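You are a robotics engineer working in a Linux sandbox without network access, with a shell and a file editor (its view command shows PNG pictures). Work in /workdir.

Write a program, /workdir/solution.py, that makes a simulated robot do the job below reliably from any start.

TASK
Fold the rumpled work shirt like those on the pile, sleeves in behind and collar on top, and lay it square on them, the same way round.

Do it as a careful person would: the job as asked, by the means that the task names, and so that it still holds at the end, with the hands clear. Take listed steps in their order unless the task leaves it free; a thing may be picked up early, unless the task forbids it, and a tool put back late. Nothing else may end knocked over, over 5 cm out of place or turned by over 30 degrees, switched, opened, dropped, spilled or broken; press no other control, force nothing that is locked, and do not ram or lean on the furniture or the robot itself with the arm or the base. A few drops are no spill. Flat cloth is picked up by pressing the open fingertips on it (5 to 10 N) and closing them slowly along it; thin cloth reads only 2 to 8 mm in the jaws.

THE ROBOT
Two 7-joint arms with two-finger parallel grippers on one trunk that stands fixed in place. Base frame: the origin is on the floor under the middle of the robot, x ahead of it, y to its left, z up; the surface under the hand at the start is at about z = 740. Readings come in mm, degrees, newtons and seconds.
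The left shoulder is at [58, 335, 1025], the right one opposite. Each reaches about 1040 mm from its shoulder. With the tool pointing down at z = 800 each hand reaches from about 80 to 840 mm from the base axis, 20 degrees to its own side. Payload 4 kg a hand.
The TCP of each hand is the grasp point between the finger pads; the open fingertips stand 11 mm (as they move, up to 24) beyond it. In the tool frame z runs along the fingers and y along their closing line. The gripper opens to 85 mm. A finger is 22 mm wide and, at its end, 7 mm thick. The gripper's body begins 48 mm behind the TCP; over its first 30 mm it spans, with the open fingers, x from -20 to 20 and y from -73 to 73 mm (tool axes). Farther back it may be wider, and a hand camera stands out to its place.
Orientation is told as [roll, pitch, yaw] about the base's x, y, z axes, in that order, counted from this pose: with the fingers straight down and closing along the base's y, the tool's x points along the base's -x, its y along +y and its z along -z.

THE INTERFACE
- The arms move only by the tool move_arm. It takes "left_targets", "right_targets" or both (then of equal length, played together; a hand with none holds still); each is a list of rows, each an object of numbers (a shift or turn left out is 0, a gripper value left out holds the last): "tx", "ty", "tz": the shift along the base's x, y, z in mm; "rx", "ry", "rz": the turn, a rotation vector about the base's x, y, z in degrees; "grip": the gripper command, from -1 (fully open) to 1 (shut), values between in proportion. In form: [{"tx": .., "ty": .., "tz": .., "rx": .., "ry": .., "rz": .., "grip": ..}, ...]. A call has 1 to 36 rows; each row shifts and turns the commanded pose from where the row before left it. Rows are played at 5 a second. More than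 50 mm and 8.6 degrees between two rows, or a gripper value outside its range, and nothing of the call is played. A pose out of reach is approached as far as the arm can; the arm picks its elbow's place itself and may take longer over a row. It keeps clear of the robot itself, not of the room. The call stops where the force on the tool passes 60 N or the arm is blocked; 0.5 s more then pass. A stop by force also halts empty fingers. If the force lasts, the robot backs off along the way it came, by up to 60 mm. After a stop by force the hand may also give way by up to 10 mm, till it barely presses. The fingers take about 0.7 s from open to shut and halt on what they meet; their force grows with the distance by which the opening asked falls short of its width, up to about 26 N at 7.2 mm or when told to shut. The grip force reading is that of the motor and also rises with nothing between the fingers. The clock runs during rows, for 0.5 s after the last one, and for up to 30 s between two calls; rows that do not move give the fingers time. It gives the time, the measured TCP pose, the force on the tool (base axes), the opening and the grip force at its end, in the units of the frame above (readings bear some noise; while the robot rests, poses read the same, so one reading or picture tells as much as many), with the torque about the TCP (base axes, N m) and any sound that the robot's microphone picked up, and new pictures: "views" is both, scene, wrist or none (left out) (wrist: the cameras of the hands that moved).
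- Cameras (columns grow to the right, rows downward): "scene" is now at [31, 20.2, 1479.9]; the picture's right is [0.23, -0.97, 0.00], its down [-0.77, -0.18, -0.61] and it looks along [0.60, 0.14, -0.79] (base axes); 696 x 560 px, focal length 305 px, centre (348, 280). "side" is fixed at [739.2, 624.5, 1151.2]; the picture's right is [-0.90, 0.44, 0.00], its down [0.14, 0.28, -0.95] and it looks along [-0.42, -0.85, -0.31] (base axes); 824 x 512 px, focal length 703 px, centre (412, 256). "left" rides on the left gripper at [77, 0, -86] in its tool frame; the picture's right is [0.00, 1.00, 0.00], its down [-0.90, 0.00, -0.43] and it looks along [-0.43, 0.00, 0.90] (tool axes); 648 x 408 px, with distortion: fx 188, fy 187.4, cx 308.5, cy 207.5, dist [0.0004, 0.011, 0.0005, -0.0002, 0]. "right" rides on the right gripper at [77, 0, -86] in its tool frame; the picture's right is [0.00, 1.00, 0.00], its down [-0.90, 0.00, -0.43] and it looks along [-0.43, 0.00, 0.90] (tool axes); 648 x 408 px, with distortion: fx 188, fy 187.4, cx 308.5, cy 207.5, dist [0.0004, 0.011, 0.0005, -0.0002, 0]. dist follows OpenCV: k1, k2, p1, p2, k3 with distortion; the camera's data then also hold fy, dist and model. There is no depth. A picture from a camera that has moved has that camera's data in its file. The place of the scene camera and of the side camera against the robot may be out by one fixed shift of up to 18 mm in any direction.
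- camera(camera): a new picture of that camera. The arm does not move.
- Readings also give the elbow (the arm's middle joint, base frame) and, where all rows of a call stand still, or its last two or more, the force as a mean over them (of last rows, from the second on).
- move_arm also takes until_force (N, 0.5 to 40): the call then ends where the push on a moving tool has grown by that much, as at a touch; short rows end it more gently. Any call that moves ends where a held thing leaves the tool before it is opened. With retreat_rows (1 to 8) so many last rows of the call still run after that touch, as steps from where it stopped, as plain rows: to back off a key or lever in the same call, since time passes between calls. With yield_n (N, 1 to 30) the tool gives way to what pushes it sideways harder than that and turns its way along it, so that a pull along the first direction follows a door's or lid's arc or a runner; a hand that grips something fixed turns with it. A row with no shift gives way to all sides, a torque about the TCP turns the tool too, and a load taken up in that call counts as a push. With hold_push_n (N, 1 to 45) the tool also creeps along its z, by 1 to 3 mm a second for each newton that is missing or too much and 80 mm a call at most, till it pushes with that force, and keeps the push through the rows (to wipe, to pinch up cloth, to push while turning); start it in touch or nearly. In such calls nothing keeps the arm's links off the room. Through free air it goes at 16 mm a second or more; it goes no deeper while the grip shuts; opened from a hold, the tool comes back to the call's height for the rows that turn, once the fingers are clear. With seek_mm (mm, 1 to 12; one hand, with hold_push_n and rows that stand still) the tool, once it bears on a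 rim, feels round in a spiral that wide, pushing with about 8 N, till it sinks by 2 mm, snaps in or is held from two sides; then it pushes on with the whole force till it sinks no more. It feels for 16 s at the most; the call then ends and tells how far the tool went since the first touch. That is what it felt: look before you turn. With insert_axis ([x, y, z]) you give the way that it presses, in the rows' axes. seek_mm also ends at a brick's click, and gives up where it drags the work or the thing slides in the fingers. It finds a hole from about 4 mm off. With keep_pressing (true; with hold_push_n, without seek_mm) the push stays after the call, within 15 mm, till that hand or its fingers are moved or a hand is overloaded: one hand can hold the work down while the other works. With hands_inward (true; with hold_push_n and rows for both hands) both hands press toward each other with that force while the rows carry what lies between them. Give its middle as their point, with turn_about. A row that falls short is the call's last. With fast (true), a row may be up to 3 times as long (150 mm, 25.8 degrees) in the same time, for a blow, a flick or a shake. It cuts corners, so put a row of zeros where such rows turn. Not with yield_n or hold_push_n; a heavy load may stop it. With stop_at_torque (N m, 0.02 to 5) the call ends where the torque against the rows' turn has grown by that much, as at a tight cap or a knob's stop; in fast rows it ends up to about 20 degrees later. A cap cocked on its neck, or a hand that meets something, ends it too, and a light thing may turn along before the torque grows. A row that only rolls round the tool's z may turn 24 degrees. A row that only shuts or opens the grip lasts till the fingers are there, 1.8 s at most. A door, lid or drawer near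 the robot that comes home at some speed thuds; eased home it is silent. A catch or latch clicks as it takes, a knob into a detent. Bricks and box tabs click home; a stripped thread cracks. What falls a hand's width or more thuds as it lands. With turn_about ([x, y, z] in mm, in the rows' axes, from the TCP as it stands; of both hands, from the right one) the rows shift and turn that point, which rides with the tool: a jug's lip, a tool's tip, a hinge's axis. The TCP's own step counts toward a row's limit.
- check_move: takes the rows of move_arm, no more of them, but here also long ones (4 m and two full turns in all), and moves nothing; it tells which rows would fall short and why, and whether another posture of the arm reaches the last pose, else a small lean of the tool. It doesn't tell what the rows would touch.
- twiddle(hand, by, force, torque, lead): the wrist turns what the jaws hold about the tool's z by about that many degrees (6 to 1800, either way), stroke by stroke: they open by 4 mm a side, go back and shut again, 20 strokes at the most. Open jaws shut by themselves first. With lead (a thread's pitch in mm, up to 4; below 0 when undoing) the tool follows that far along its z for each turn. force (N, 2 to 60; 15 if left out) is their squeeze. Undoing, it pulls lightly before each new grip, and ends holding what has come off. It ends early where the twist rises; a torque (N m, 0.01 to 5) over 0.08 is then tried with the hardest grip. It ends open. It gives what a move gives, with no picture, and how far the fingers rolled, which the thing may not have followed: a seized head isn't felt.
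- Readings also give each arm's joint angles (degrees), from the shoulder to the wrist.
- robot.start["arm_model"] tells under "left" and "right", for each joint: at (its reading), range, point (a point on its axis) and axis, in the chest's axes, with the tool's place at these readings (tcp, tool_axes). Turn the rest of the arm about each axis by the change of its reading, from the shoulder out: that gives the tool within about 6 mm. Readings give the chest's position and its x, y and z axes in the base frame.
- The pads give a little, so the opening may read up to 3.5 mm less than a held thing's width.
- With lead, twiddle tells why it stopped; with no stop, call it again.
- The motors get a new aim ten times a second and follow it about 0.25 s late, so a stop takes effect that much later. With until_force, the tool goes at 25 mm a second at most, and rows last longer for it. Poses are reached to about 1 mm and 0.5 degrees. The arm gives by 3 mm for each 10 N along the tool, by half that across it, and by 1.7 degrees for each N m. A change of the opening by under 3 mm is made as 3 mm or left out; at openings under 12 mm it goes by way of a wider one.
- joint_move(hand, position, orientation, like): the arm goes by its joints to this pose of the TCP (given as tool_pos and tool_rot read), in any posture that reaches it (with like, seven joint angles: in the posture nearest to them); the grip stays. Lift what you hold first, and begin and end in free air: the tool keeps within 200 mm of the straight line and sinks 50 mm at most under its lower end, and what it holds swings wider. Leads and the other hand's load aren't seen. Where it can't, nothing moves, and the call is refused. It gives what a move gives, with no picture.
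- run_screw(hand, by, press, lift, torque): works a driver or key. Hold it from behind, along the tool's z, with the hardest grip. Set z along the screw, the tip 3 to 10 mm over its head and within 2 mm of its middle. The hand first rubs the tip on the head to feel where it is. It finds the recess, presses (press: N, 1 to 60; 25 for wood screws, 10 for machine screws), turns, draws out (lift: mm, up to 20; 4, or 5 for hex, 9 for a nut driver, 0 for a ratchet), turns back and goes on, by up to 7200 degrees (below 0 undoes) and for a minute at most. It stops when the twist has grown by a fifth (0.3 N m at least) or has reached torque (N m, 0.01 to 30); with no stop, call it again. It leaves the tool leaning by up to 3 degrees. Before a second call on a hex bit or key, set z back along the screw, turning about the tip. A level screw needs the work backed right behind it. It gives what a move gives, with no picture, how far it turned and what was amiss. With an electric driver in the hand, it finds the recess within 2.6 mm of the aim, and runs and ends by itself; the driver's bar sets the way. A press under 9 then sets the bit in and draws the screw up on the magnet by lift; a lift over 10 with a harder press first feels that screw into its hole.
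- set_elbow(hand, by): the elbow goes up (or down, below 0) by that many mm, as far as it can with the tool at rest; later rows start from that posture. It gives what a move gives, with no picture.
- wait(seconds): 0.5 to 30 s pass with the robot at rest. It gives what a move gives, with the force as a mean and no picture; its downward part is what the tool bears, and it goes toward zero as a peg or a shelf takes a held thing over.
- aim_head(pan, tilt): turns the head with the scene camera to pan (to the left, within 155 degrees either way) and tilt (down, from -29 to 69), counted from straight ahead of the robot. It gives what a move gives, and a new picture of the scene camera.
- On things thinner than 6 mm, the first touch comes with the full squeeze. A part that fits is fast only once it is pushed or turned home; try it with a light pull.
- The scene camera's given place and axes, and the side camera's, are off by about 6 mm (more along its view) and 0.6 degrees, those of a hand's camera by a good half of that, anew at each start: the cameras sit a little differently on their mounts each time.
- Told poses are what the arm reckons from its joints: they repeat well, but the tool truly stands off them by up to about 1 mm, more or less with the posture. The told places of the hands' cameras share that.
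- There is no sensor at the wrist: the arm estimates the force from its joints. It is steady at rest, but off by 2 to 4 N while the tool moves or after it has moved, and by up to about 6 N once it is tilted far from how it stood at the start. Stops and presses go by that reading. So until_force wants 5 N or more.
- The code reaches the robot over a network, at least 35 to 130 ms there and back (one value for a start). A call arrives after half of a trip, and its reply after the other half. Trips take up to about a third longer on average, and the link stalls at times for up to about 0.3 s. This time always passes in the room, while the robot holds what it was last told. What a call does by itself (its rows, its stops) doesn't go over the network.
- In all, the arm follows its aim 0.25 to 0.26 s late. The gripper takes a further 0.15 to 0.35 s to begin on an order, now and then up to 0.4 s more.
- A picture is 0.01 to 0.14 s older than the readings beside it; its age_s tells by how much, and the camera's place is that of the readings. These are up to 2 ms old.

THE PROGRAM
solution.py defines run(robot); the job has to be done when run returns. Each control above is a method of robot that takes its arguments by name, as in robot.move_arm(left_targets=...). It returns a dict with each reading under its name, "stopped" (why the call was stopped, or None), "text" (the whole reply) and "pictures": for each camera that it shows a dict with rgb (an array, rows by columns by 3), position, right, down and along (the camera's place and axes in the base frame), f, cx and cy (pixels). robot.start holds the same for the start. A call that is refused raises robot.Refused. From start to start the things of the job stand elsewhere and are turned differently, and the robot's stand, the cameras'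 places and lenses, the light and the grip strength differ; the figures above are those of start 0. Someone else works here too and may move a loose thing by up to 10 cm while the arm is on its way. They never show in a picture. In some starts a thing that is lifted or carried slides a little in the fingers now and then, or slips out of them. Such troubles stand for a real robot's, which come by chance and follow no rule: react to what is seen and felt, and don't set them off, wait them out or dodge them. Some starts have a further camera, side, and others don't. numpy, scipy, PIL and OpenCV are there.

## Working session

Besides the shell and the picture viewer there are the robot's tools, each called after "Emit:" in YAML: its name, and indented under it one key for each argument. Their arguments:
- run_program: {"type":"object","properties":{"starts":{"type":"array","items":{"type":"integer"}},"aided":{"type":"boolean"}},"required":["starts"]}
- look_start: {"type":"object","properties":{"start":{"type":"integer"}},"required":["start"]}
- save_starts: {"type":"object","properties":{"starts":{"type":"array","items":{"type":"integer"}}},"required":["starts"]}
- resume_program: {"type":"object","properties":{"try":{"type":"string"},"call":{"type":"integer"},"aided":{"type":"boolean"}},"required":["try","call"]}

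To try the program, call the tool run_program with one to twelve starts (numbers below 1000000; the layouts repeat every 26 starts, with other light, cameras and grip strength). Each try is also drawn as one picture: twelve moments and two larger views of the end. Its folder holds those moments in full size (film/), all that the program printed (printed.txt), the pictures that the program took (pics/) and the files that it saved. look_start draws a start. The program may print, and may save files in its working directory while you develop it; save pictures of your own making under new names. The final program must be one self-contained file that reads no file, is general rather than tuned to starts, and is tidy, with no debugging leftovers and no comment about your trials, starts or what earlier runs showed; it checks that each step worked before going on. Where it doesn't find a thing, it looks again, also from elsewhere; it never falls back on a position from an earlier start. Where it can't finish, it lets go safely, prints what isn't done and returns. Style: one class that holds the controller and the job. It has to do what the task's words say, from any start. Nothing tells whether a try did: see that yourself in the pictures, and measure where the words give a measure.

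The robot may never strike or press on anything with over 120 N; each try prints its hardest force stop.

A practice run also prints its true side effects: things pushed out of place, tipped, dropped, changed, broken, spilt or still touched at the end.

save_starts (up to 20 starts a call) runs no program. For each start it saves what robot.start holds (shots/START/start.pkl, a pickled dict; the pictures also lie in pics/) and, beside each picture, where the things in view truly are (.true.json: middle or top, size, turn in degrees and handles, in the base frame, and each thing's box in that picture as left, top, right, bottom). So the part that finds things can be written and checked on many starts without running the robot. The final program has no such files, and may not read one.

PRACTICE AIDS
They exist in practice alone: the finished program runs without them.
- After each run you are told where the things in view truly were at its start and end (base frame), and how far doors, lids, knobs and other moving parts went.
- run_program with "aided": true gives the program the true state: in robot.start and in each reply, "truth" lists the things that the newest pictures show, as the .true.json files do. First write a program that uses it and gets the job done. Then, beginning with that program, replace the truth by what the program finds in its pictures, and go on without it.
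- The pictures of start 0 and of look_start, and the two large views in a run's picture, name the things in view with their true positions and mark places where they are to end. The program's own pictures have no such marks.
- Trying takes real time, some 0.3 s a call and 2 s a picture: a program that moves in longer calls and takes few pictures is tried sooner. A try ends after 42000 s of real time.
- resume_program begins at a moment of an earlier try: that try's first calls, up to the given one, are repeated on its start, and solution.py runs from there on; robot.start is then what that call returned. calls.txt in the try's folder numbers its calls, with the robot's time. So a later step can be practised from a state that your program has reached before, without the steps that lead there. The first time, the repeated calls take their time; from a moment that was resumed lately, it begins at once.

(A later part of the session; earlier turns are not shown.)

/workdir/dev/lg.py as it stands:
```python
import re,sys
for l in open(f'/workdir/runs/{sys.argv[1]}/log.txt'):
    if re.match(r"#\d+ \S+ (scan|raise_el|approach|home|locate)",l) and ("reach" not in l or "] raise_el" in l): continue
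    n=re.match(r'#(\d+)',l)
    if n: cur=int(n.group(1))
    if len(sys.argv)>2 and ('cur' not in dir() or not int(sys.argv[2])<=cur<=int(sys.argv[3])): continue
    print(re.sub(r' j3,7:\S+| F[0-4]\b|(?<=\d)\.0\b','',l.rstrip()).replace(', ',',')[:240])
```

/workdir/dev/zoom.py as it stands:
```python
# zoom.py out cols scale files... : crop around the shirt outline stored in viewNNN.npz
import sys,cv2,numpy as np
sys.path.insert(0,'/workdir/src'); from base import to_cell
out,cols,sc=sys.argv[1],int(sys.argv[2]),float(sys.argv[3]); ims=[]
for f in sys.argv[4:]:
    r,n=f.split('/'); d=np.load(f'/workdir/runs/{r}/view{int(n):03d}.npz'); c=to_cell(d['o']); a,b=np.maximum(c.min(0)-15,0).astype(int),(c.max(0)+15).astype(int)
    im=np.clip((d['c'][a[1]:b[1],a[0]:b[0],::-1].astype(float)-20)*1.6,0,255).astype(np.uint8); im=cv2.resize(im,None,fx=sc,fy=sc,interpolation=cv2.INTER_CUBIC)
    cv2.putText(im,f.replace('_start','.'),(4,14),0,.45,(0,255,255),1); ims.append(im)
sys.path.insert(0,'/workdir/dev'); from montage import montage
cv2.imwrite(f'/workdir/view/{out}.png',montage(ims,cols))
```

View /workdir/view/z.png

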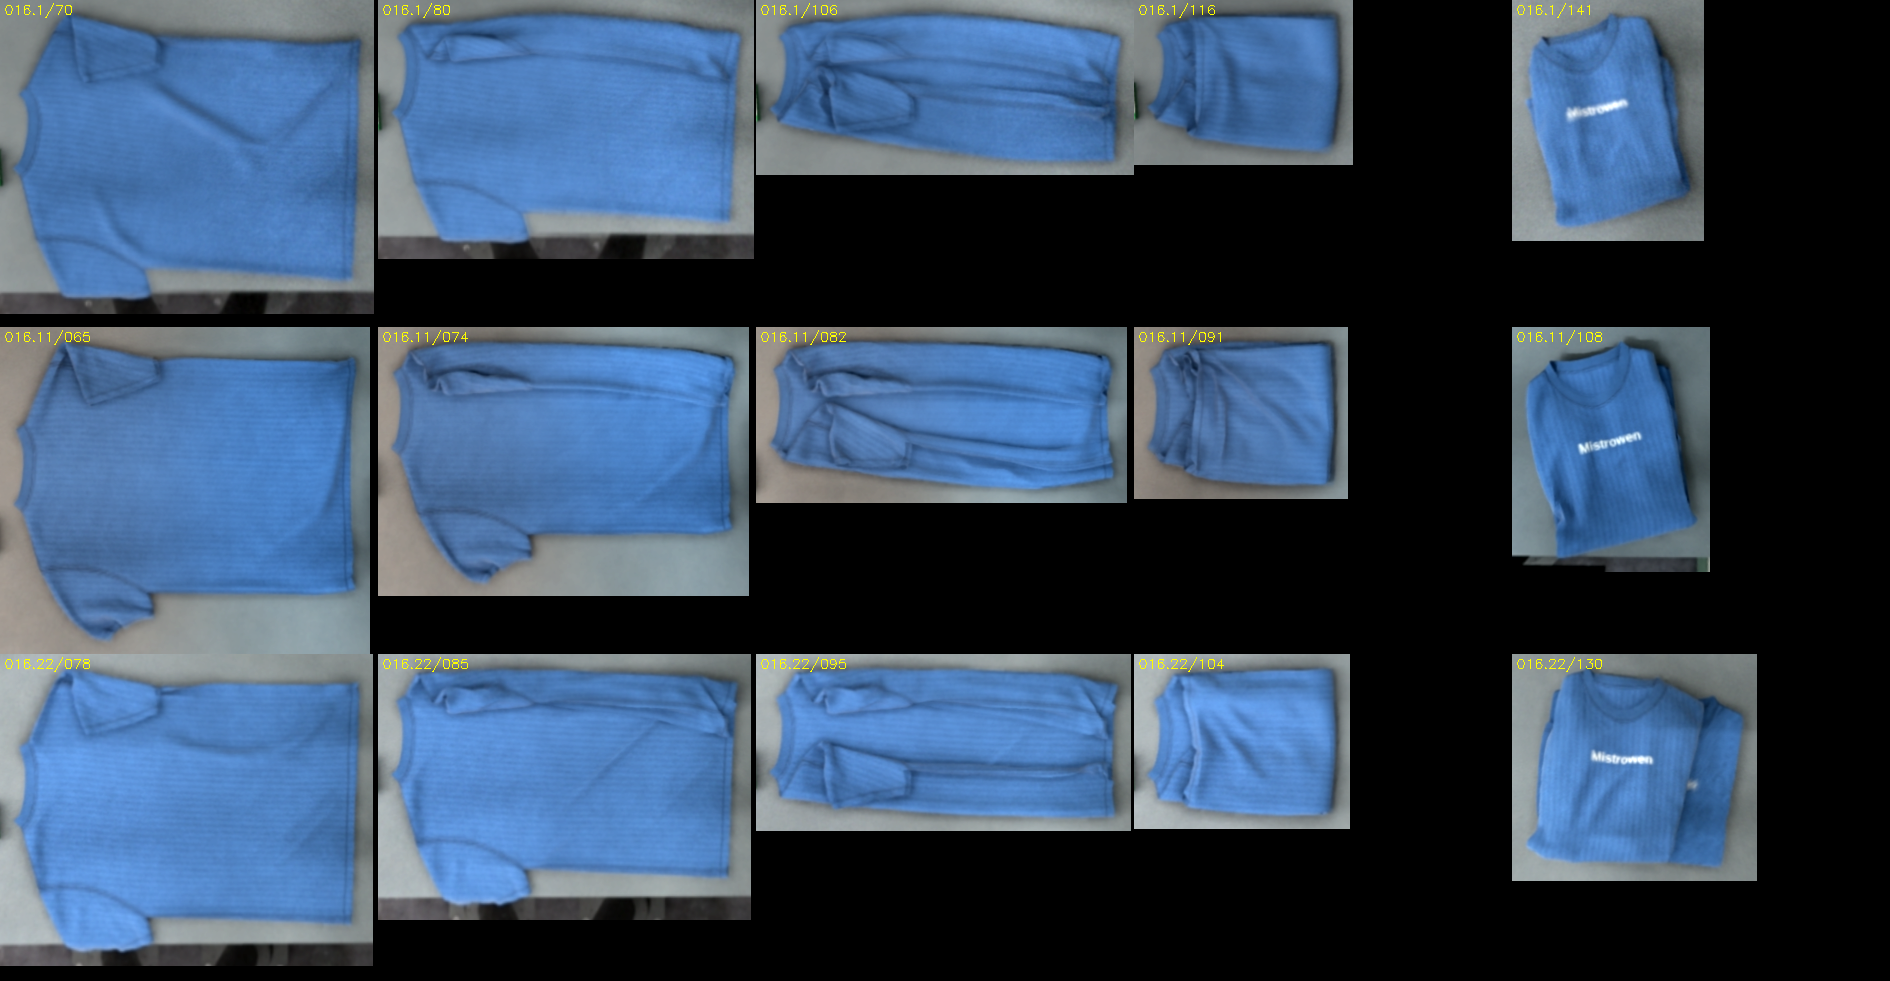

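View /workdir/runs/016_start1/film.png

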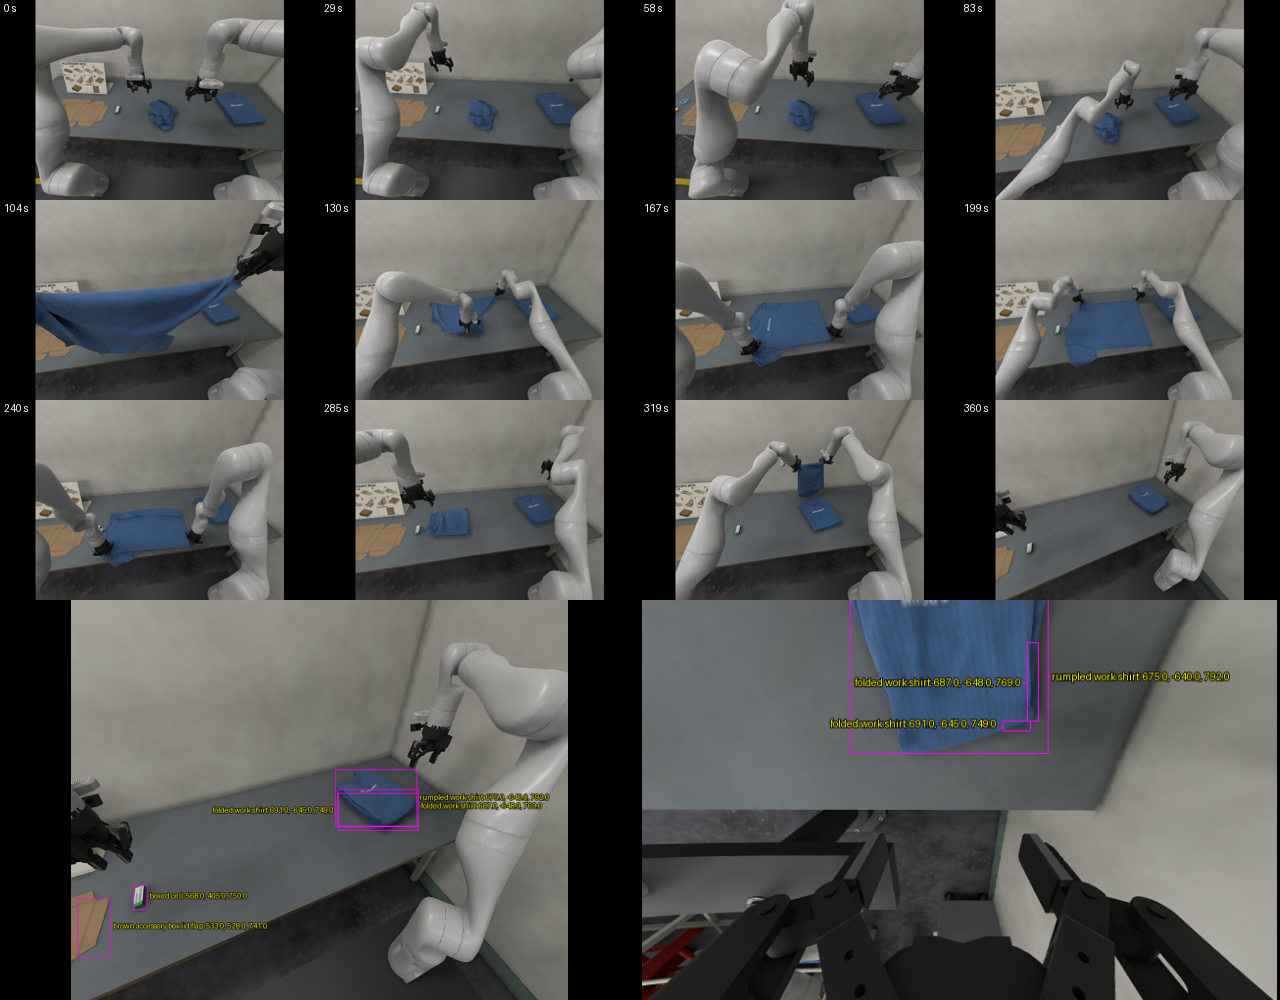

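```bash
cd /workdir; for s in 11 22; do echo == $s; python3 dev/lg.py 016_start$s | awk '/flat\?.*up=0 creases=0.0[0-2]/{f=1} f' | grep -v -E "calibrate|park" | tail -42 | cut -c1-230; done; grep -h -E ">> (sides|package|flat\? .*up=0 creases=0.0[012])" runs/015_*/log.txt | cut -c1-220
```

```text
== 11
#53 [141.4|2275] lay<lay_by_side(21) L[814,275,749] w2.3 t7 R[791,-262,749] w3.2 t3
#54 [143.8|2332] release<lay(5) L[853,290,839] w23.5 t16 R[829,-276,839] w24.4 t12
     T [[382,-301,745],[827,-291,742],[812,211,773],[261,191,741]] neck [569,360,742] 0.92 774
   >> flat? pose=[606,-296,93.3] collar=4.6 length=640.1 skew=0.575 hem=2.3 width=469.2 up=1 creases=0.001
#60 [161.8|2613] pinch<take(6) L[322,245,771] w3.2 t7 R[383,-291,771] w2.9 t2
#61 [165.1|2740] lay<lay_by_side(11) L[239,275,1397] w3.2 t41 R[240,-262,1397] w2.9 t39 F6
#62 [169.9|2903] lay<lay_by_side(21) L[815,276,749] w3.2 t7 R[791,-260,748] w2.9 t4
#63 [172.7|2995] release<lay(5) L[853,291,837] w24.4 t16 R[829,-276,838] w23.5 t12
     T [[822,-270,742],[360,-277,753],[263,241,749],[751,266,753]] neck [607,388,742] 0.91 767
   >> flat? pose=[590,-276,88.8] collar=1.4 length=656.3 skew=0.92 hem=1.2 width=462.3 up=0 creases=0.002
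#70 [189.1|3150] pinch<take(6) L[842,298,758] w3.5 t17 R[811,-268,758] w3.2 t9
#71 [192.2|3294] fold_over<fold_side(8) L[691,297,754] w3.5 t0 R[675,-260,753] w3.2 t0
#72 [194.6|3383] release<fold_side(5) L[655,298,844] w23.5 t0 R[624,-259,843] w24.1 t0
     T [[623,-266,761],[369,-277,754],[265,241,751],[693,269,745]] neck [608,388,742] 0.75 778 C [[709,-274,752],[726,369,748],[287,275,749],[369,-277,754],[560,79,747]]
   >> sides edges=[[-231,127.1],[-231.3,136.9],[-236.5,139.8],[-309.8,140.6],[-288.1,136]] neck=[1,656.4]
#78 [208.8|3507] pinch<take(6) L[332,291,756] w3.2 t6 R[377,-265,755] w3.2 t1
#79 [211.5|3579] fold_over<fold_side(10) L[545,283,754] w3.2 t0 R[498,-263,754] w3.2 t0
#80 [213.7|3647] release<fold_side(5) L[580,282,845] w24.4 t0 R[549,-264,845] w24.1 t0
     T [[615,-265,762],[503,-275,762],[511,278,761],[682,267,745]] neck [600,389,742] 0.51 777 C [[720,367,752],[528,406,742],[462,-280,754],[703,-270,752],[592,79,748]]
   >> sides edges=[[-135,119.2],[-151.3,130.7],[-144.5,133.8],[-133.5,134.6],[-118.1,130]] neck=[0.2,656.8]
#86 [228.3|3803] pinch<take(6) L[481,-268,767] w4.1 t31 R[683,-264,762] w4.1 t4
#87 [229.6|3840] fold_hem<job(3) L[479,-298,811] w4.1 t32 R[683,-292,811] w4.1 t0
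#88 [233|3958] fold_hem<job(13) L[497,242,770] w4.1 t5 R[699,245,770] w3.5 t26
#89 [235.9|4051] release<fold_hem(5) L[499,300,859] w24.1 t3 R[701,302,856] w23.5 t36
     T [[634,286,765],[514,291,758],[515,251,749],[683,227,745]] neck [601,350,742] 0.28 787 C [[722,331,748],[526,369,742],[451,3,768],[732,1,751],[596,157,753]]
   >> package edges=[[-141,141.3],[-142.8,139.7],[-140,138.5],[-134,132.3]] ends=[[314.1,630.4],[313.3,677.7],[311.6,665.9],[318.1,678.5],[321.4,657.5]]
   >> pile pose=[459.5,-484.1,9.5] true=[[457,-483,769,10],[462,-482,749,7]]
   >> stack pose=[591.3,-5.4,88.3] sides=[-138.8,141.6] length=363.9
#99 [258.6|4130] pinch_layers<grip_fold(4) L[710,12,746] w49.9 t11 R[477,15,747] w49.9 t20
   >> down left=[710,12.1,744.9] right=[476.5,14.6,746.9]
#100 [262.1|4256] pinch_layers<grip_fold(4) L[717,31,751] w8.7 t25 F5 R[470,32,751] w8.1 t29
   >> shut left=[716.7,28.8,748.8] right=[470.8,31.7,750.3]
#101 [265.8|4386] stack<job(15) L[718,90,1118] w8.1 t21 R[472,98,1121] w7.5 t31 F5
#102 [271.3|4599] stack<job(24) L[642,-330,1133] w7.5 t48 F5 R[682,-568,1132] w7.2 t15 F7
#103 [275.2|4748] stack<job(16) L[308,-383,803] w7.5 t9 R[345,-629,799] w7.5 t0 F5
#104 [278.8|4843] release<stack(5) L[276,-386,887] w40.3 t11 R[317,-634,888] w40.3 t0
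   >> pile pose=[453,-475.1,13.5] true=[[457,-483,769,10],[462,-482,749,7]]
     T [[529,-374,782],[580,-574,792],[575,-560,795],[516,-408,805]] neck [641,-431,778] 0.31 823 C [[656,-560,788],[597,-318,799],[261,-374,811],[320,-647,790],[440,-478,794]]
   >> placed edges=[[-141.4,138.4],[-157.9,134.4],[-155.2,137.7]] ends=[[-190.8,183],[-187.2,196.5],[-182.3,197.4],[-177.4,199.7],[-174.1,174.7]] print=[-6.3,19.1]
   >> true corners=[[110.4,182.6],[-138.2,166.5],[-141.4,-174.1],[137.7,-163.4]] centre=[-7.9,-15.9] neck=[-19.3,190.2] own=[[-94.8,89.8],[111,105.3],[96.3,102.8],[-63.6,71.1]] top=44
#109 [291.2|4866] result<job(0) L[440,76,1075] w40.9 t0 R[652,-484,1075] w85.3 t2 F5
   >> pile pose=[485.8,-469.7,13.6] true=[[457,-483,769,10],[462,-482,749,7]]
== 22
   >> flat? pose=[651,-372,86.8] collar=1.1 length=654.4 skew=0.791 hem=1.2 width=461.3 up=0 creases=0.008
#81 [196.4|3176] pinch<take(6) L[907,195,760] w5.9 t29 R[882,-371,760] w2.4 t21
#82 [199.6|3324] fold_over<fold_side(8) L[786,197,755] w5.9 t5 R[726,-358,753] w2.4 t0
#83 [201.8|3404] release<fold_side(5) L[749,199,844] w24 t0 R[676,-355,842] w24.4 t0
     T [[722,-362,748],[424,-363,749],[342,176,715],[798,182,751]] neck [694,288,742] 0.79 781 C [[799,-382,753],[820,260,752],[362,200,739],[411,-364,751],[638,-15,745]]
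   >> sides edges=[[-239.7,153],[-239.9,157.3],[-241.9,155],[-319.9,150.8],[-300.5,140.2]] neck=[0.4,653.9]
#90 [217.7|3538] pinch<take(6) L[409,209,756] w2.9 t0 R[424,-355,755] w3.3 t0
#91 [221|3636] fold_over<fold_side(10) L[627,192,753] w2.9 t0 R[575,-359,755] w3.3 t0
#92 [223.4|3705] release<fold_side(5) L[663,190,842] w24 t0 R[625,-362,845] w24 t0
     T [[711,-361,748],[633,-369,751],[566,192,764],[790,180,751]] neck [688,288,742] 0.54 782 C [[814,257,756],[565,288,747],[523,-377,750],[786,-384,755],[673,-18,748]]
   >> sides edges=[[-127.7,144.9],[-131.7,153.3],[-136,151],[-134.2,144.8],[-128.4,134.2]] neck=[-1.9,654.1]
#99 [243.7|3942] pinch<take(6) L[549,-367,769] w3.3 t40 R[768,-370,762] w2.4 t4
#100 [248.3|4115] fold_hem<job(16) L[574,196,763] w3.3 t13 R[792,192,765] w2.4 t35
#101 [250.6|4197] release<fold_hem(5) L[576,254,853] w24 t12 R[793,250,848] w24.4 t42
     T [[743,218,755],[658,203,764],[566,190,752],[789,180,749]] neck [688,287,742] 0.28 783 C [[815,257,754],[566,287,749],[540,-56,755],[822,-58,749],[679,98,753]]
   >> package edges=[[-138.6,152.1],[-140.6,148],[-140.7,139.9],[-137.2,135.1]] ends=[[318.4,665.1],[316,682.7],[315.1,665.3],[320.1,676.6],[323.8,652.1]]
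   >> pile pose=[648.4,-759.1,-8] true=[[649,-758,769,-8],[652,-768,749,-11]]
#112 [274.9|4256] slide_pile<fetch_pile(26) L[516,172,1074] w85.1 t0 R[648,-485,888] w64.5 t0
   >> pile pose=[665.5,-306,-7.4] true=[[666,-298,769,-8],[658,-445,749,-8]]
   >> stack pose=[677.8,-66,89.5] sides=[-144.1,145.9] length=367.5
#122 [298.8|4591] pinch<take(6) L[791,-48,761] w6.4 t21 R[566,-44,761] w6.8 t21
#123 [302|4698] stack<job(13) L[792,18,1126] w6.4 t35 R[566,19,1125] w6.8 t34
#124 [306.9|4850] stack<job(21) L[887,-222,1136] w5.9 t71 R[858,-443,1137] w6.8 t36
#125 [310.8|4969] stack<job(16) L[544,-174,800] w5.9 t0 R[514,-400,801] w6.8 t0
#126 [313.8|5055] release<stack(5) L[499,-168,889] w40 t0 R[469,-394,889] w40 t0
   >> pile pose=[663,-298.2,-4.2] true=[[665,-299,769,-8],[658,-445,749,-8]]
     T [[742,-235,781],[781,-411,781],[781,-424,783],[749,-252,795]] neck [853,-329,776] 0.32 818 C [[853,-211,792],[512,-140,805],[481,-415,801],[799,-502,761],[653,-311,792]]
   >> placed edges=[[-143.3,242.6],[-146,245.5],[-135.1,249.2]] ends=[[-191.3,175.9],[-191.1,193.2],[-183.6,186.5],[-176.1,191],[-170.8,176]] print=[17.8,23.5]
   >> true corners=[[-113.3,173.9],[-136.2,-173.6],[140.5,-166.1],[182.4,160.9]] centre=[13.6,-10.2] neck=[3.5,190.3] own=[[-74.1,67.3],[94.8,130.5],[107.6,132.3],[-58.2,76.6]] top=39
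#131 [324.7|5091] result<job(0) L[440,254,1074] w40 t0 R[732,-306,1076] w85.1 t18
   >> pile pose=[658,-294.6,-3.2] true=[[665,-299,769,-8],[658,-445,749,-8]]
#139 [342|5253] slide_pile<return_pile(26) L[440,254,1074] w40 t0 R[652,-571,890] w64.5 t14
   >> pile pose=[663.1,-772.2,-12.5] true=[[653,-756,769,-8],[647,-765,749,-9]]
   >> sides edges=[[-234.3, 139.8], [-224.9, 145.2], [-217.7, 150.4], [-350.5, 147.5], [-251.1, 130.9]] neck=[0.6, 640.0]
   >> sides edges=[[-138.2, 137.8], [-148.9, 143.2], [-135.7, 146.4], [-130.5, 145.5], [-127.2, 130.9]] neck=[0.2, 640.2]
   >> package edges=[[-124.5, 149.5], [-138.7, 165.3], [-143.1, 144.9], [-139.4, 138.6]] ends=[[329.5, 657.5], [327.7, 679.7], [328.0, 670.0], [338.3, 690.3], [346.5, 654.5]]
```

```bash
cd /workdir; cat > dev/lays.py <<'E'
import re,sys,glob,numpy as np
for f in sorted(sum([glob.glob(f'/workdir/runs/{r}_*/log.txt') for r in sys.argv[1:]],[])):
    held=None; st=0; hs=[]
    for l in open(f):
        m=re.match(r'#(\d+) \[\S+ (\S+?)\(.*L\[(.*?)\] w(\S+).*R\[(.*?)\] w(\S+)',l)
        if m:
            L,R=[np.array(eval(m.group(i))) for i in(3,5)]
            if m.group(2).startswith('pinch<take'): held=(L,R,m.group(4),m.group(6))
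            if m.group(2)=='lay<lay_by_side': end=(L,R); st=1
        if st and 'flat?' in l:
            d=lambda a:np.linalg.norm((a[0]-a[1])[:2])
            print(f.split('/')[-2],'held %.0f end %.0f'%(d(held),d(end)),'w',held[2:],'ang %.0f'%np.degrees(np.arctan2(*(held[0]-held[1])[1::-1])),'far',end[0][0],end[1][0],l.split('>> flat?')[1].strip()); st=0
E
python3 dev/lays.py 015 016
```

```text
Traceback (most recent call last):
  File "/workdir/dev/lays.py", line 12, in <module>
    print(f.split('/')[-2],'held %.0f end %.0f'%(d(held),d(end)),'w',held[2:],'ang %.0f'%np.degrees(np.arctan2(*(held[0]-held[1])[1::-1])),'far',end[0][0],end[1][0],l.split('>> flat?')[1].strip()); st=0
                                                 ~^^^^^^
  File "/workdir/dev/lays.py", line 11, in <lambda>
    d=lambda a:np.linalg.norm((a[0]-a[1])[:2])
                               ~^^^
TypeError: 'NoneType' object is not subscriptable
```

```bash
cd /workdir; python3 dev/zoom.py z 6 0.8 $(for s in 8 21; do ls runs/016_start$s/view*.npz | sed -n 3,8p | sed 's#runs/##; s#view##; s#.npz##'; done) $(for s in 1 11 22; do ls runs/016_start$s/view*.npz | sed -n 3,6p | sed 's#runs/##; s#view##; s#.npz##'; done)
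```

```text
(no output)
```

View /workdir/view/z.png

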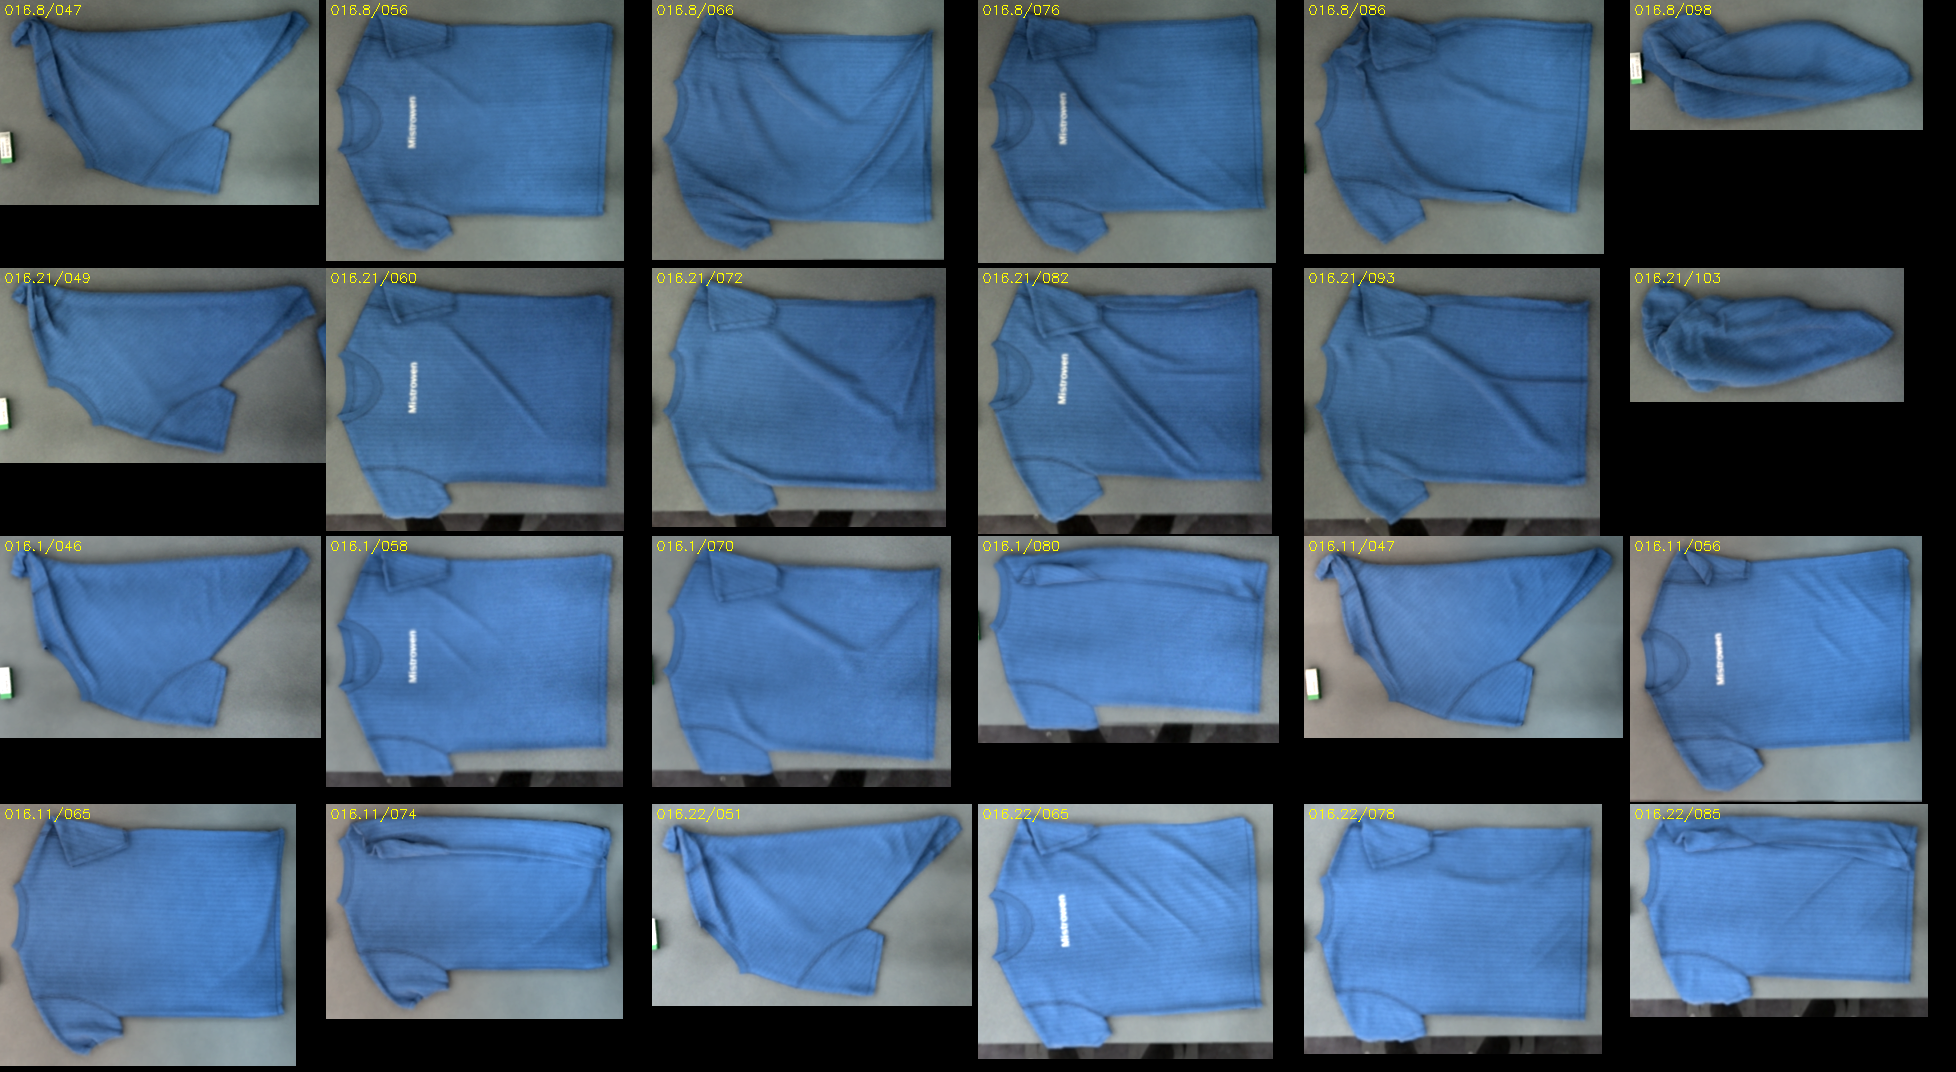

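```bash
cd /workdir; sed -i "s/if m.group(2).startswith('pinch<take')/if m.group(2).startswith('pinch<')/" dev/lays.py; python3 dev/lays.py 014 015 016 | cut -c1-260
```

```text
015_start1 held 576 end 547 w ('2.9', '1.6') ang 145 far 878 875 pose=[658.0, -291.0, 89.2] collar=2.7 length=617.5 skew=7.6 hem=-9.6 widths=[456.2, 423.9, 494.2] up=1.0 creases=0.09
015_start1 held 617 end 523 w ('2.4', '1.6') ang 91 far 934 875 pose=[667.0, -277.0, 79.5] collar=2.9 length=600.6 skew=3.0 hem=0.712 widths=[454.6, 353.7, 417.0] up=1.0 creases=0.114
015_start22 held 576 end 548 w ('2.9', '3.3') ang 146 far 891 889 pose=[692.0, -347.0, 90.7] collar=1.8 length=624.8 skew=4.4 hem=-3.6 widths=[444.1, 430.1, 440.1] up=1.0 creases=0.065
015_start22 held 519 end 547 w ('3.3', '2.9') ang 93 far 891 888 pose=[718.0, -355.0, 89.7] collar=1.6 length=642.9 skew=0.679 hem=-1.4 widths=[466.1, 450.0, 436.1] up=0.0 creases=0.022
016_start1 held 522 end 538 w ('2.4', '2.9') ang 139 far 838 813 pose=[618.0, -330.0, 90.9] collar=1.3 length=654.3 skew=1.3 hem=2.8 width=474.2 up=1.0 creases=0.0
016_start1 held 547 end 538 w ('4.5', '2.9') ang 94 far 837 813 pose=[585.0, -315.0, 85.0] collar=2.1 length=660.3 skew=0.282 hem=2.8 width=462.4 up=0.0 creases=0.024
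016_start11 held 512 end 537 w ('2.3', '3.5') ang 140 far 814 791 pose=[606.0, -296.0, 93.3] collar=4.6 length=640.1 skew=0.575 hem=2.3 width=469.2 up=1.0 creases=0.001
016_start11 held 539 end 537 w ('3.2', '2.9') ang 96 far 815 791 pose=[590.0, -276.0, 88.8] collar=1.4 length=656.3 skew=0.92 hem=1.2 width=462.3 up=0.0 creases=0.002
016_start21 held 470 end 536 w ('2.4', '3.2') ang 135 far 814 791 pose=[575.0, -377.0, 88.8] collar=1.3 length=653.0 skew=0.12 hem=0.496 width=466.1 up=1.0 creases=0.027
016_start21 held 556 end 535 w ('2.4', '2.4') ang 92 far 815 792 pose=[563.0, -369.0, 87.6] collar=2.3 length=650.3 skew=0.649 hem=2.7 width=464.9 up=0.0 creases=0.044
016_start21 held 568 end 535 w ('5.2', '3.2') ang 91 far 814 791 pose=[593.0, -374.0, 87.6] collar=1.5 length=649.2 skew=0.195 hem=3.8 width=448.8 up=1.0 creases=0.092
016_start21 held 569 end 537 w ('3.2', '2.4') ang 91 far 815 791 pose=[587.0, -367.0, 86.8] collar=1.3 length=651.6 skew=1.1 hem=2.0 width=453.2 up=0.0 creases=0.072
016_start21 held 553 end 538 w ('3.2', '3.6') ang 142 far 815 791 pose=[606.0, -385.0, 94.9] collar=1.7 length=650.9 skew=0.551 hem=2.1 width=468.2 up=1.0 creases=0.04
016_start21 held 554 end 537 w ('5.2', '2.4') ang 99 far 815 792 pose=[589.0, -371.0, 87.4] collar=2.0 length=653.5 skew=0.798 hem=1.4 width=466.2 up=0.0 creases=0.016
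016_start22 held 509 end 538 w ('2.4', '3.3') ang 141 far 881 857 pose=[687.0, -388.0, 92.4] collar=1.4 length=644.5 skew=1.4 hem=0.688 width=472.7 up=1.0 creases=0.035
016_start22 held 550 end 538 w ('2.9', '2.9') ang 96 far 881 856 pose=[651.0, -372.0, 86.8] collar=1.1 length=654.4 skew=0.791 hem=1.2 width=461.3 up=0.0 creases=0.008
016_start8 held 517 end 536 w ('2.6', '3.2') ang 141 far 815 791 pose=[576.0, -337.0, 89.9] collar=2.3 length=654.2 skew=1.5 hem=2.6 width=472.0 up=1.0 creases=0.001
016_start8 held 544 end 539 w ('2.6', '2.9') ang 93 far 815 790 pose=[557.0, -313.0, 86.8] collar=3.0 length=639.4 skew=3.8 hem=2.9 width=463.2 up=0.0 creases=0.061
016_start8 held 568 end 537 w ('2.9', '2.9') ang 90 far 816 790 pose=[604.0, -335.0, 90.7] collar=1.5 length=651.6 skew=0.155 hem=2.9 width=470.1 up=1.0 creases=0.043
016_start8 held 570 end 537 w ('3.2', '2.6') ang 94 far 815 791 pose=[571.0, -304.0, 85.1] collar=3.4 length=643.7 skew=2.5 hem=0.001 width=449.8 up=0.0 creases=0.049
```

```bash
cd /workdir; python3 dev/zoom.py z 5 0.9 $(for s in 8 21; do ls runs/016_start$s/view*.npz | sed -n '8,$p' | sed 's#runs/##; s#view##; s#.npz##'; done); python3 dev/lg.py 016_start8 87 200 | grep -v -E "park|flat" | cut -c1-200 | head -60
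```

```text
#91 [237.4|3764] pinch<take(8) L[363,-265,772] w3.2 t8 R[440,-593,1075] w85.1 t0
#92 [240.8|3849] trail_down<trail(14) L[458,298,1531] w3.2 t52 R[440,-593,1075] w85.1 t0
#93 [245.6|3969] trail_down<trail(17) L[458,-262,810] w3.2 t1 R[440,-593,1075] w85.1 t0
#94 [248.7|4013] release<trail_down(5) L[458,-272,899] w70.1 t7 R[440,-593,1075] w85.1 t0
     T [[469,87,747],[460,-270,742],[429,267,769],[563,201,741]] neck [420,327,742] 0.36 824 C [[566,386,748],[467,390,755],[437,-279,742],[480,-262,747],[470,124,759]]
#103 [268.8|4145] pinch<take(6) L[532,384,771] w3.2 t0 R[440,-412,1075] w85.1 t0
#105 [273.4|4256] lay_by_diagonal<spread(15) L[437,-152,1600] w3.2 t76 F5 R[440,-412,1075] w85.1 t0
#106 [276.9|4330] lay_by_diagonal<spread(11) L[439,227,1160] w3.2 t0 R[418,-352,1030] w85.1 t0
#107 [276.9|4333] lay_by_diagonal<spread(0) L[439,227,1160] w3.2 t0 R[418,-352,1030] w85.1 t0
#110 [283.7|4527] pinch<lay_by_diagonal(6) L[438,227,1160] w3.2 t0 R[412,-219,771] w3.8 t0
#111 [286.4|4607] lay<lay_by_diagonal(10) L[240,367,1311] w3.2 t27 R[240,-351,1310] w3.8 t27
#112 [291|4726] lay<lay_by_diagonal(20) L[748,367,748] w3.2 t0 F5 R[748,-353,749] w4.5 t0 F5
#113 [294.4|4795] release<lay(5) L[787,384,836] w24 t5 R[787,-368,838] w24 t5
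     T [[441,-148,742],[745,-361,753],[411,23,749],[566,350,741]] neck [640,325,756] 0.55 775 C [[775,-352,751],[769,371,747],[542,334,751],[412,-147,753],[628,47,748]]
   >> side sign=1 pose=[529.6,-276.6,92.2] cost=24.8 expected=1 up=0
   >> side sign=-1 pose=[546,403.9,261.4] cost=26.6 expected=1 up=0
#119 [309.6|4882] pinch<take(8) L[370,228,1075] w84.8 t0 R[748,-344,770] w3.8 t8
#121 [316.1|5031] trail_down<trail(15) L[439,627,1076] w84.8 t0 R[458,297,1531] w3.5 t77
#122 [320.2|5133] trail_down<trail(17) L[439,627,1076] w84.8 t0 R[457,-261,809] w3.5 t0
#123 [323.3|5181] release<trail_down(5) L[439,627,1076] w84.8 t0 R[459,-271,899] w70.1 t0
     T [[475,4,752],[457,-277,742],[364,239,755],[524,215,741]] neck [466,313,743] 0.31 820 C [[575,369,747],[325,266,752],[444,-286,753],[488,-263,742],[452,120,760]]
#133 [340.3|5283] pinch<take(6) L[556,372,770] w3.5 t0 R[439,-412,1075] w85.1 t0
#134 [344.6|5396] lay_by_diagonal<spread(14) L[439,-153,1600] w3.5 t76 F5 R[439,-412,1075] w85.1 t0
#135 [348.3|5464] lay_by_diagonal<spread(12) L[438,227,1160] w3.2 t0 R[419,-352,1031] w85.1 t0
#136 [348.3|5466] lay_by_diagonal<spread(0) L[438,227,1160] w3.2 t0 R[419,-352,1031] w85.1 t0
#139 [354.3|5577] pinch<lay_by_diagonal(6) L[438,227,1160] w3.2 t0 R[438,-221,771] w3.2 t0
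#140 [357.1|5642] lay<lay_by_diagonal(10) L[239,368,1310] w3.5 t27 R[240,-351,1310] w3.2 t27
#141 [361.6|5768] lay<lay_by_diagonal(20) L[747,368,750] w3.5 t0 F5 R[748,-353,748] w3.2 t0
#142 [365.4|5856] release<lay(5) L[786,383,838] w24.3 t5 R[786,-367,837] w24 t4
     T [[461,-124,742],[787,-362,753],[440,25,749],[634,358,741]] neck [652,337,748] 0.53 780 C [[797,-353,749],[800,360,762],[607,349,750],[465,-146,744],[657,56,749]]
   >> side sign=1 pose=[546.9,-276.3,91.8] cost=26.9 expected=1 up=0
   >> side sign=-1 pose=[576.2,417.7,259.7] cost=27.1 expected=1 up=0
#148 [379.8|5931] pinch<take(8) L[369,228,1075] w85.1 t0 R[775,-342,773] w3.8 t10
#150 [386|6051] trail_down<trail(15) L[439,628,1075] w85.1 t0 R[458,297,1531] w3.8 t77
#151 [390.2|6134] trail_down<trail(17) L[440,628,1075] w85.1 t0 R[458,-262,809] w3.5 t0
#152 [392.9|6164] release<trail_down(5) L[439,628,1075] w85.1 t0 R[458,-272,900] w70.4 t0
     T [[519,12,742],[460,-284,749],[417,265,776],[532,289,741]] neck [477,331,746] 0.32 812 C [[619,323,754],[373,334,760],[433,-271,744],[472,-280,747],[465,126,758]]
#162 [411.7|6242] pinch<take(6) L[564,329,770] w3.8 t0 R[440,-412,1075] w85.1 t0
#163 [415.9|6337] lay_by_diagonal<spread(14) L[439,-151,1600] w3.8 t77 F5 R[440,-412,1075] w85.1 t0
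#164 [419.7|6409] lay_by_diagonal<spread(12) L[438,227,1161] w3.8 t0 R[419,-353,1029] w85.1 t0
#165 [419.7|6411] lay_by_diagonal<spread(0) L[438,227,1161] w3.8 t0 R[419,-353,1029] w85.1 t0
#168 [425.8|6517] pinch<lay_by_diagonal(6) L[438,227,1160] w3.8 t0 R[348,-67,770] w3.5 t0
#169 [428.7|6580] lay<lay_by_diagonal(11) L[239,353,1311] w3.8 t27 F5 R[239,-338,1310] w3.8 t27 F6
#170 [433.3|6685] lay<lay_by_diagonal(20) L[748,352,752] w3.8 t0 F7 R[749,-336,751] w3.8 t0 F6
#171 [436.8|6768] release<lay(5) L[787,373,837] w24 t5 R[787,-356,838] w23.7 t4
     T [[490,-122,742],[766,-325,742],[462,70,749],[568,324,741]] neck [690,364,753] 0.51 778 C [[797,-307,748],[783,397,758],[535,323,759],[471,-132,751],[662,93,748]]
   >> side sign=1 pose=[573.7,-277.8,98.3] cost=25.6 expected=1 up=0
   >> side sign=-1 pose=[572.4,434.1,261.4] cost=26.5 expected=1 up=0
#177 [452.6|6883] pinch<take(8) L[369,228,1075] w85.1 t0 R[758,-303,772] w3.8 t7
#179 [458.3|7008] trail_down<trail(15) L[439,628,1075] w85.1 t0 R[458,298,1529] w3.8 t77
#180 [462.5|7103] trail_down<trail(17) L[439,628,1075] w85.1 t0 R[458,-262,810] w3.8 t0
#181 [465.1|7143] release<trail_down(5) L[439,628,1075] w85.1 t0 R[459,-273,901] w70.4 t0
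     T [[543,79,764],[472,-266,754],[345,229,741],[507,272,741]] neck [501,331,742] 0.33 803 C [[577,391,754],[518,410,747],[441,-254,762],[479,-265,766],[461,130,758]]
#190 [484.2|7217] pinch<take(6) L[539,409,771] w3.2 t0 R[441,-411,1075] w85.1 t0
#192 [489.5|7303] lay_by_diagonal<spread(15) L[437,-152,1600] w3.2 t76 F5 R[439,-413,1075] w85.1 t0
#193 [492.6|7347] lay_by_diagonal<spread(12) L[438,227,1159] w3.2 t0 R[419,-352,1030] w85.1 t0
#194 [492.6|7349] lay_by_diagonal<spread(0) L[438,227,1159] w3.2 t0 R[419,-352,1030] w85.1 t0
#197 [498.6|7431] pinch<lay_by_diagonal(6) L[438,227,1160] w3.2 t0 R[364,-188,770] w3.5 t1
#198 [501.5|7475] lay<lay_by_diagonal(10) L[240,368,1310] w3.2 t27 R[239,-351,1310] w3.5 t27
#199 [506|7550] lay<lay_by_diagonal(20) L[747,368,749] w3.2 t0 R[749,-352,749] w3.5 t0
```

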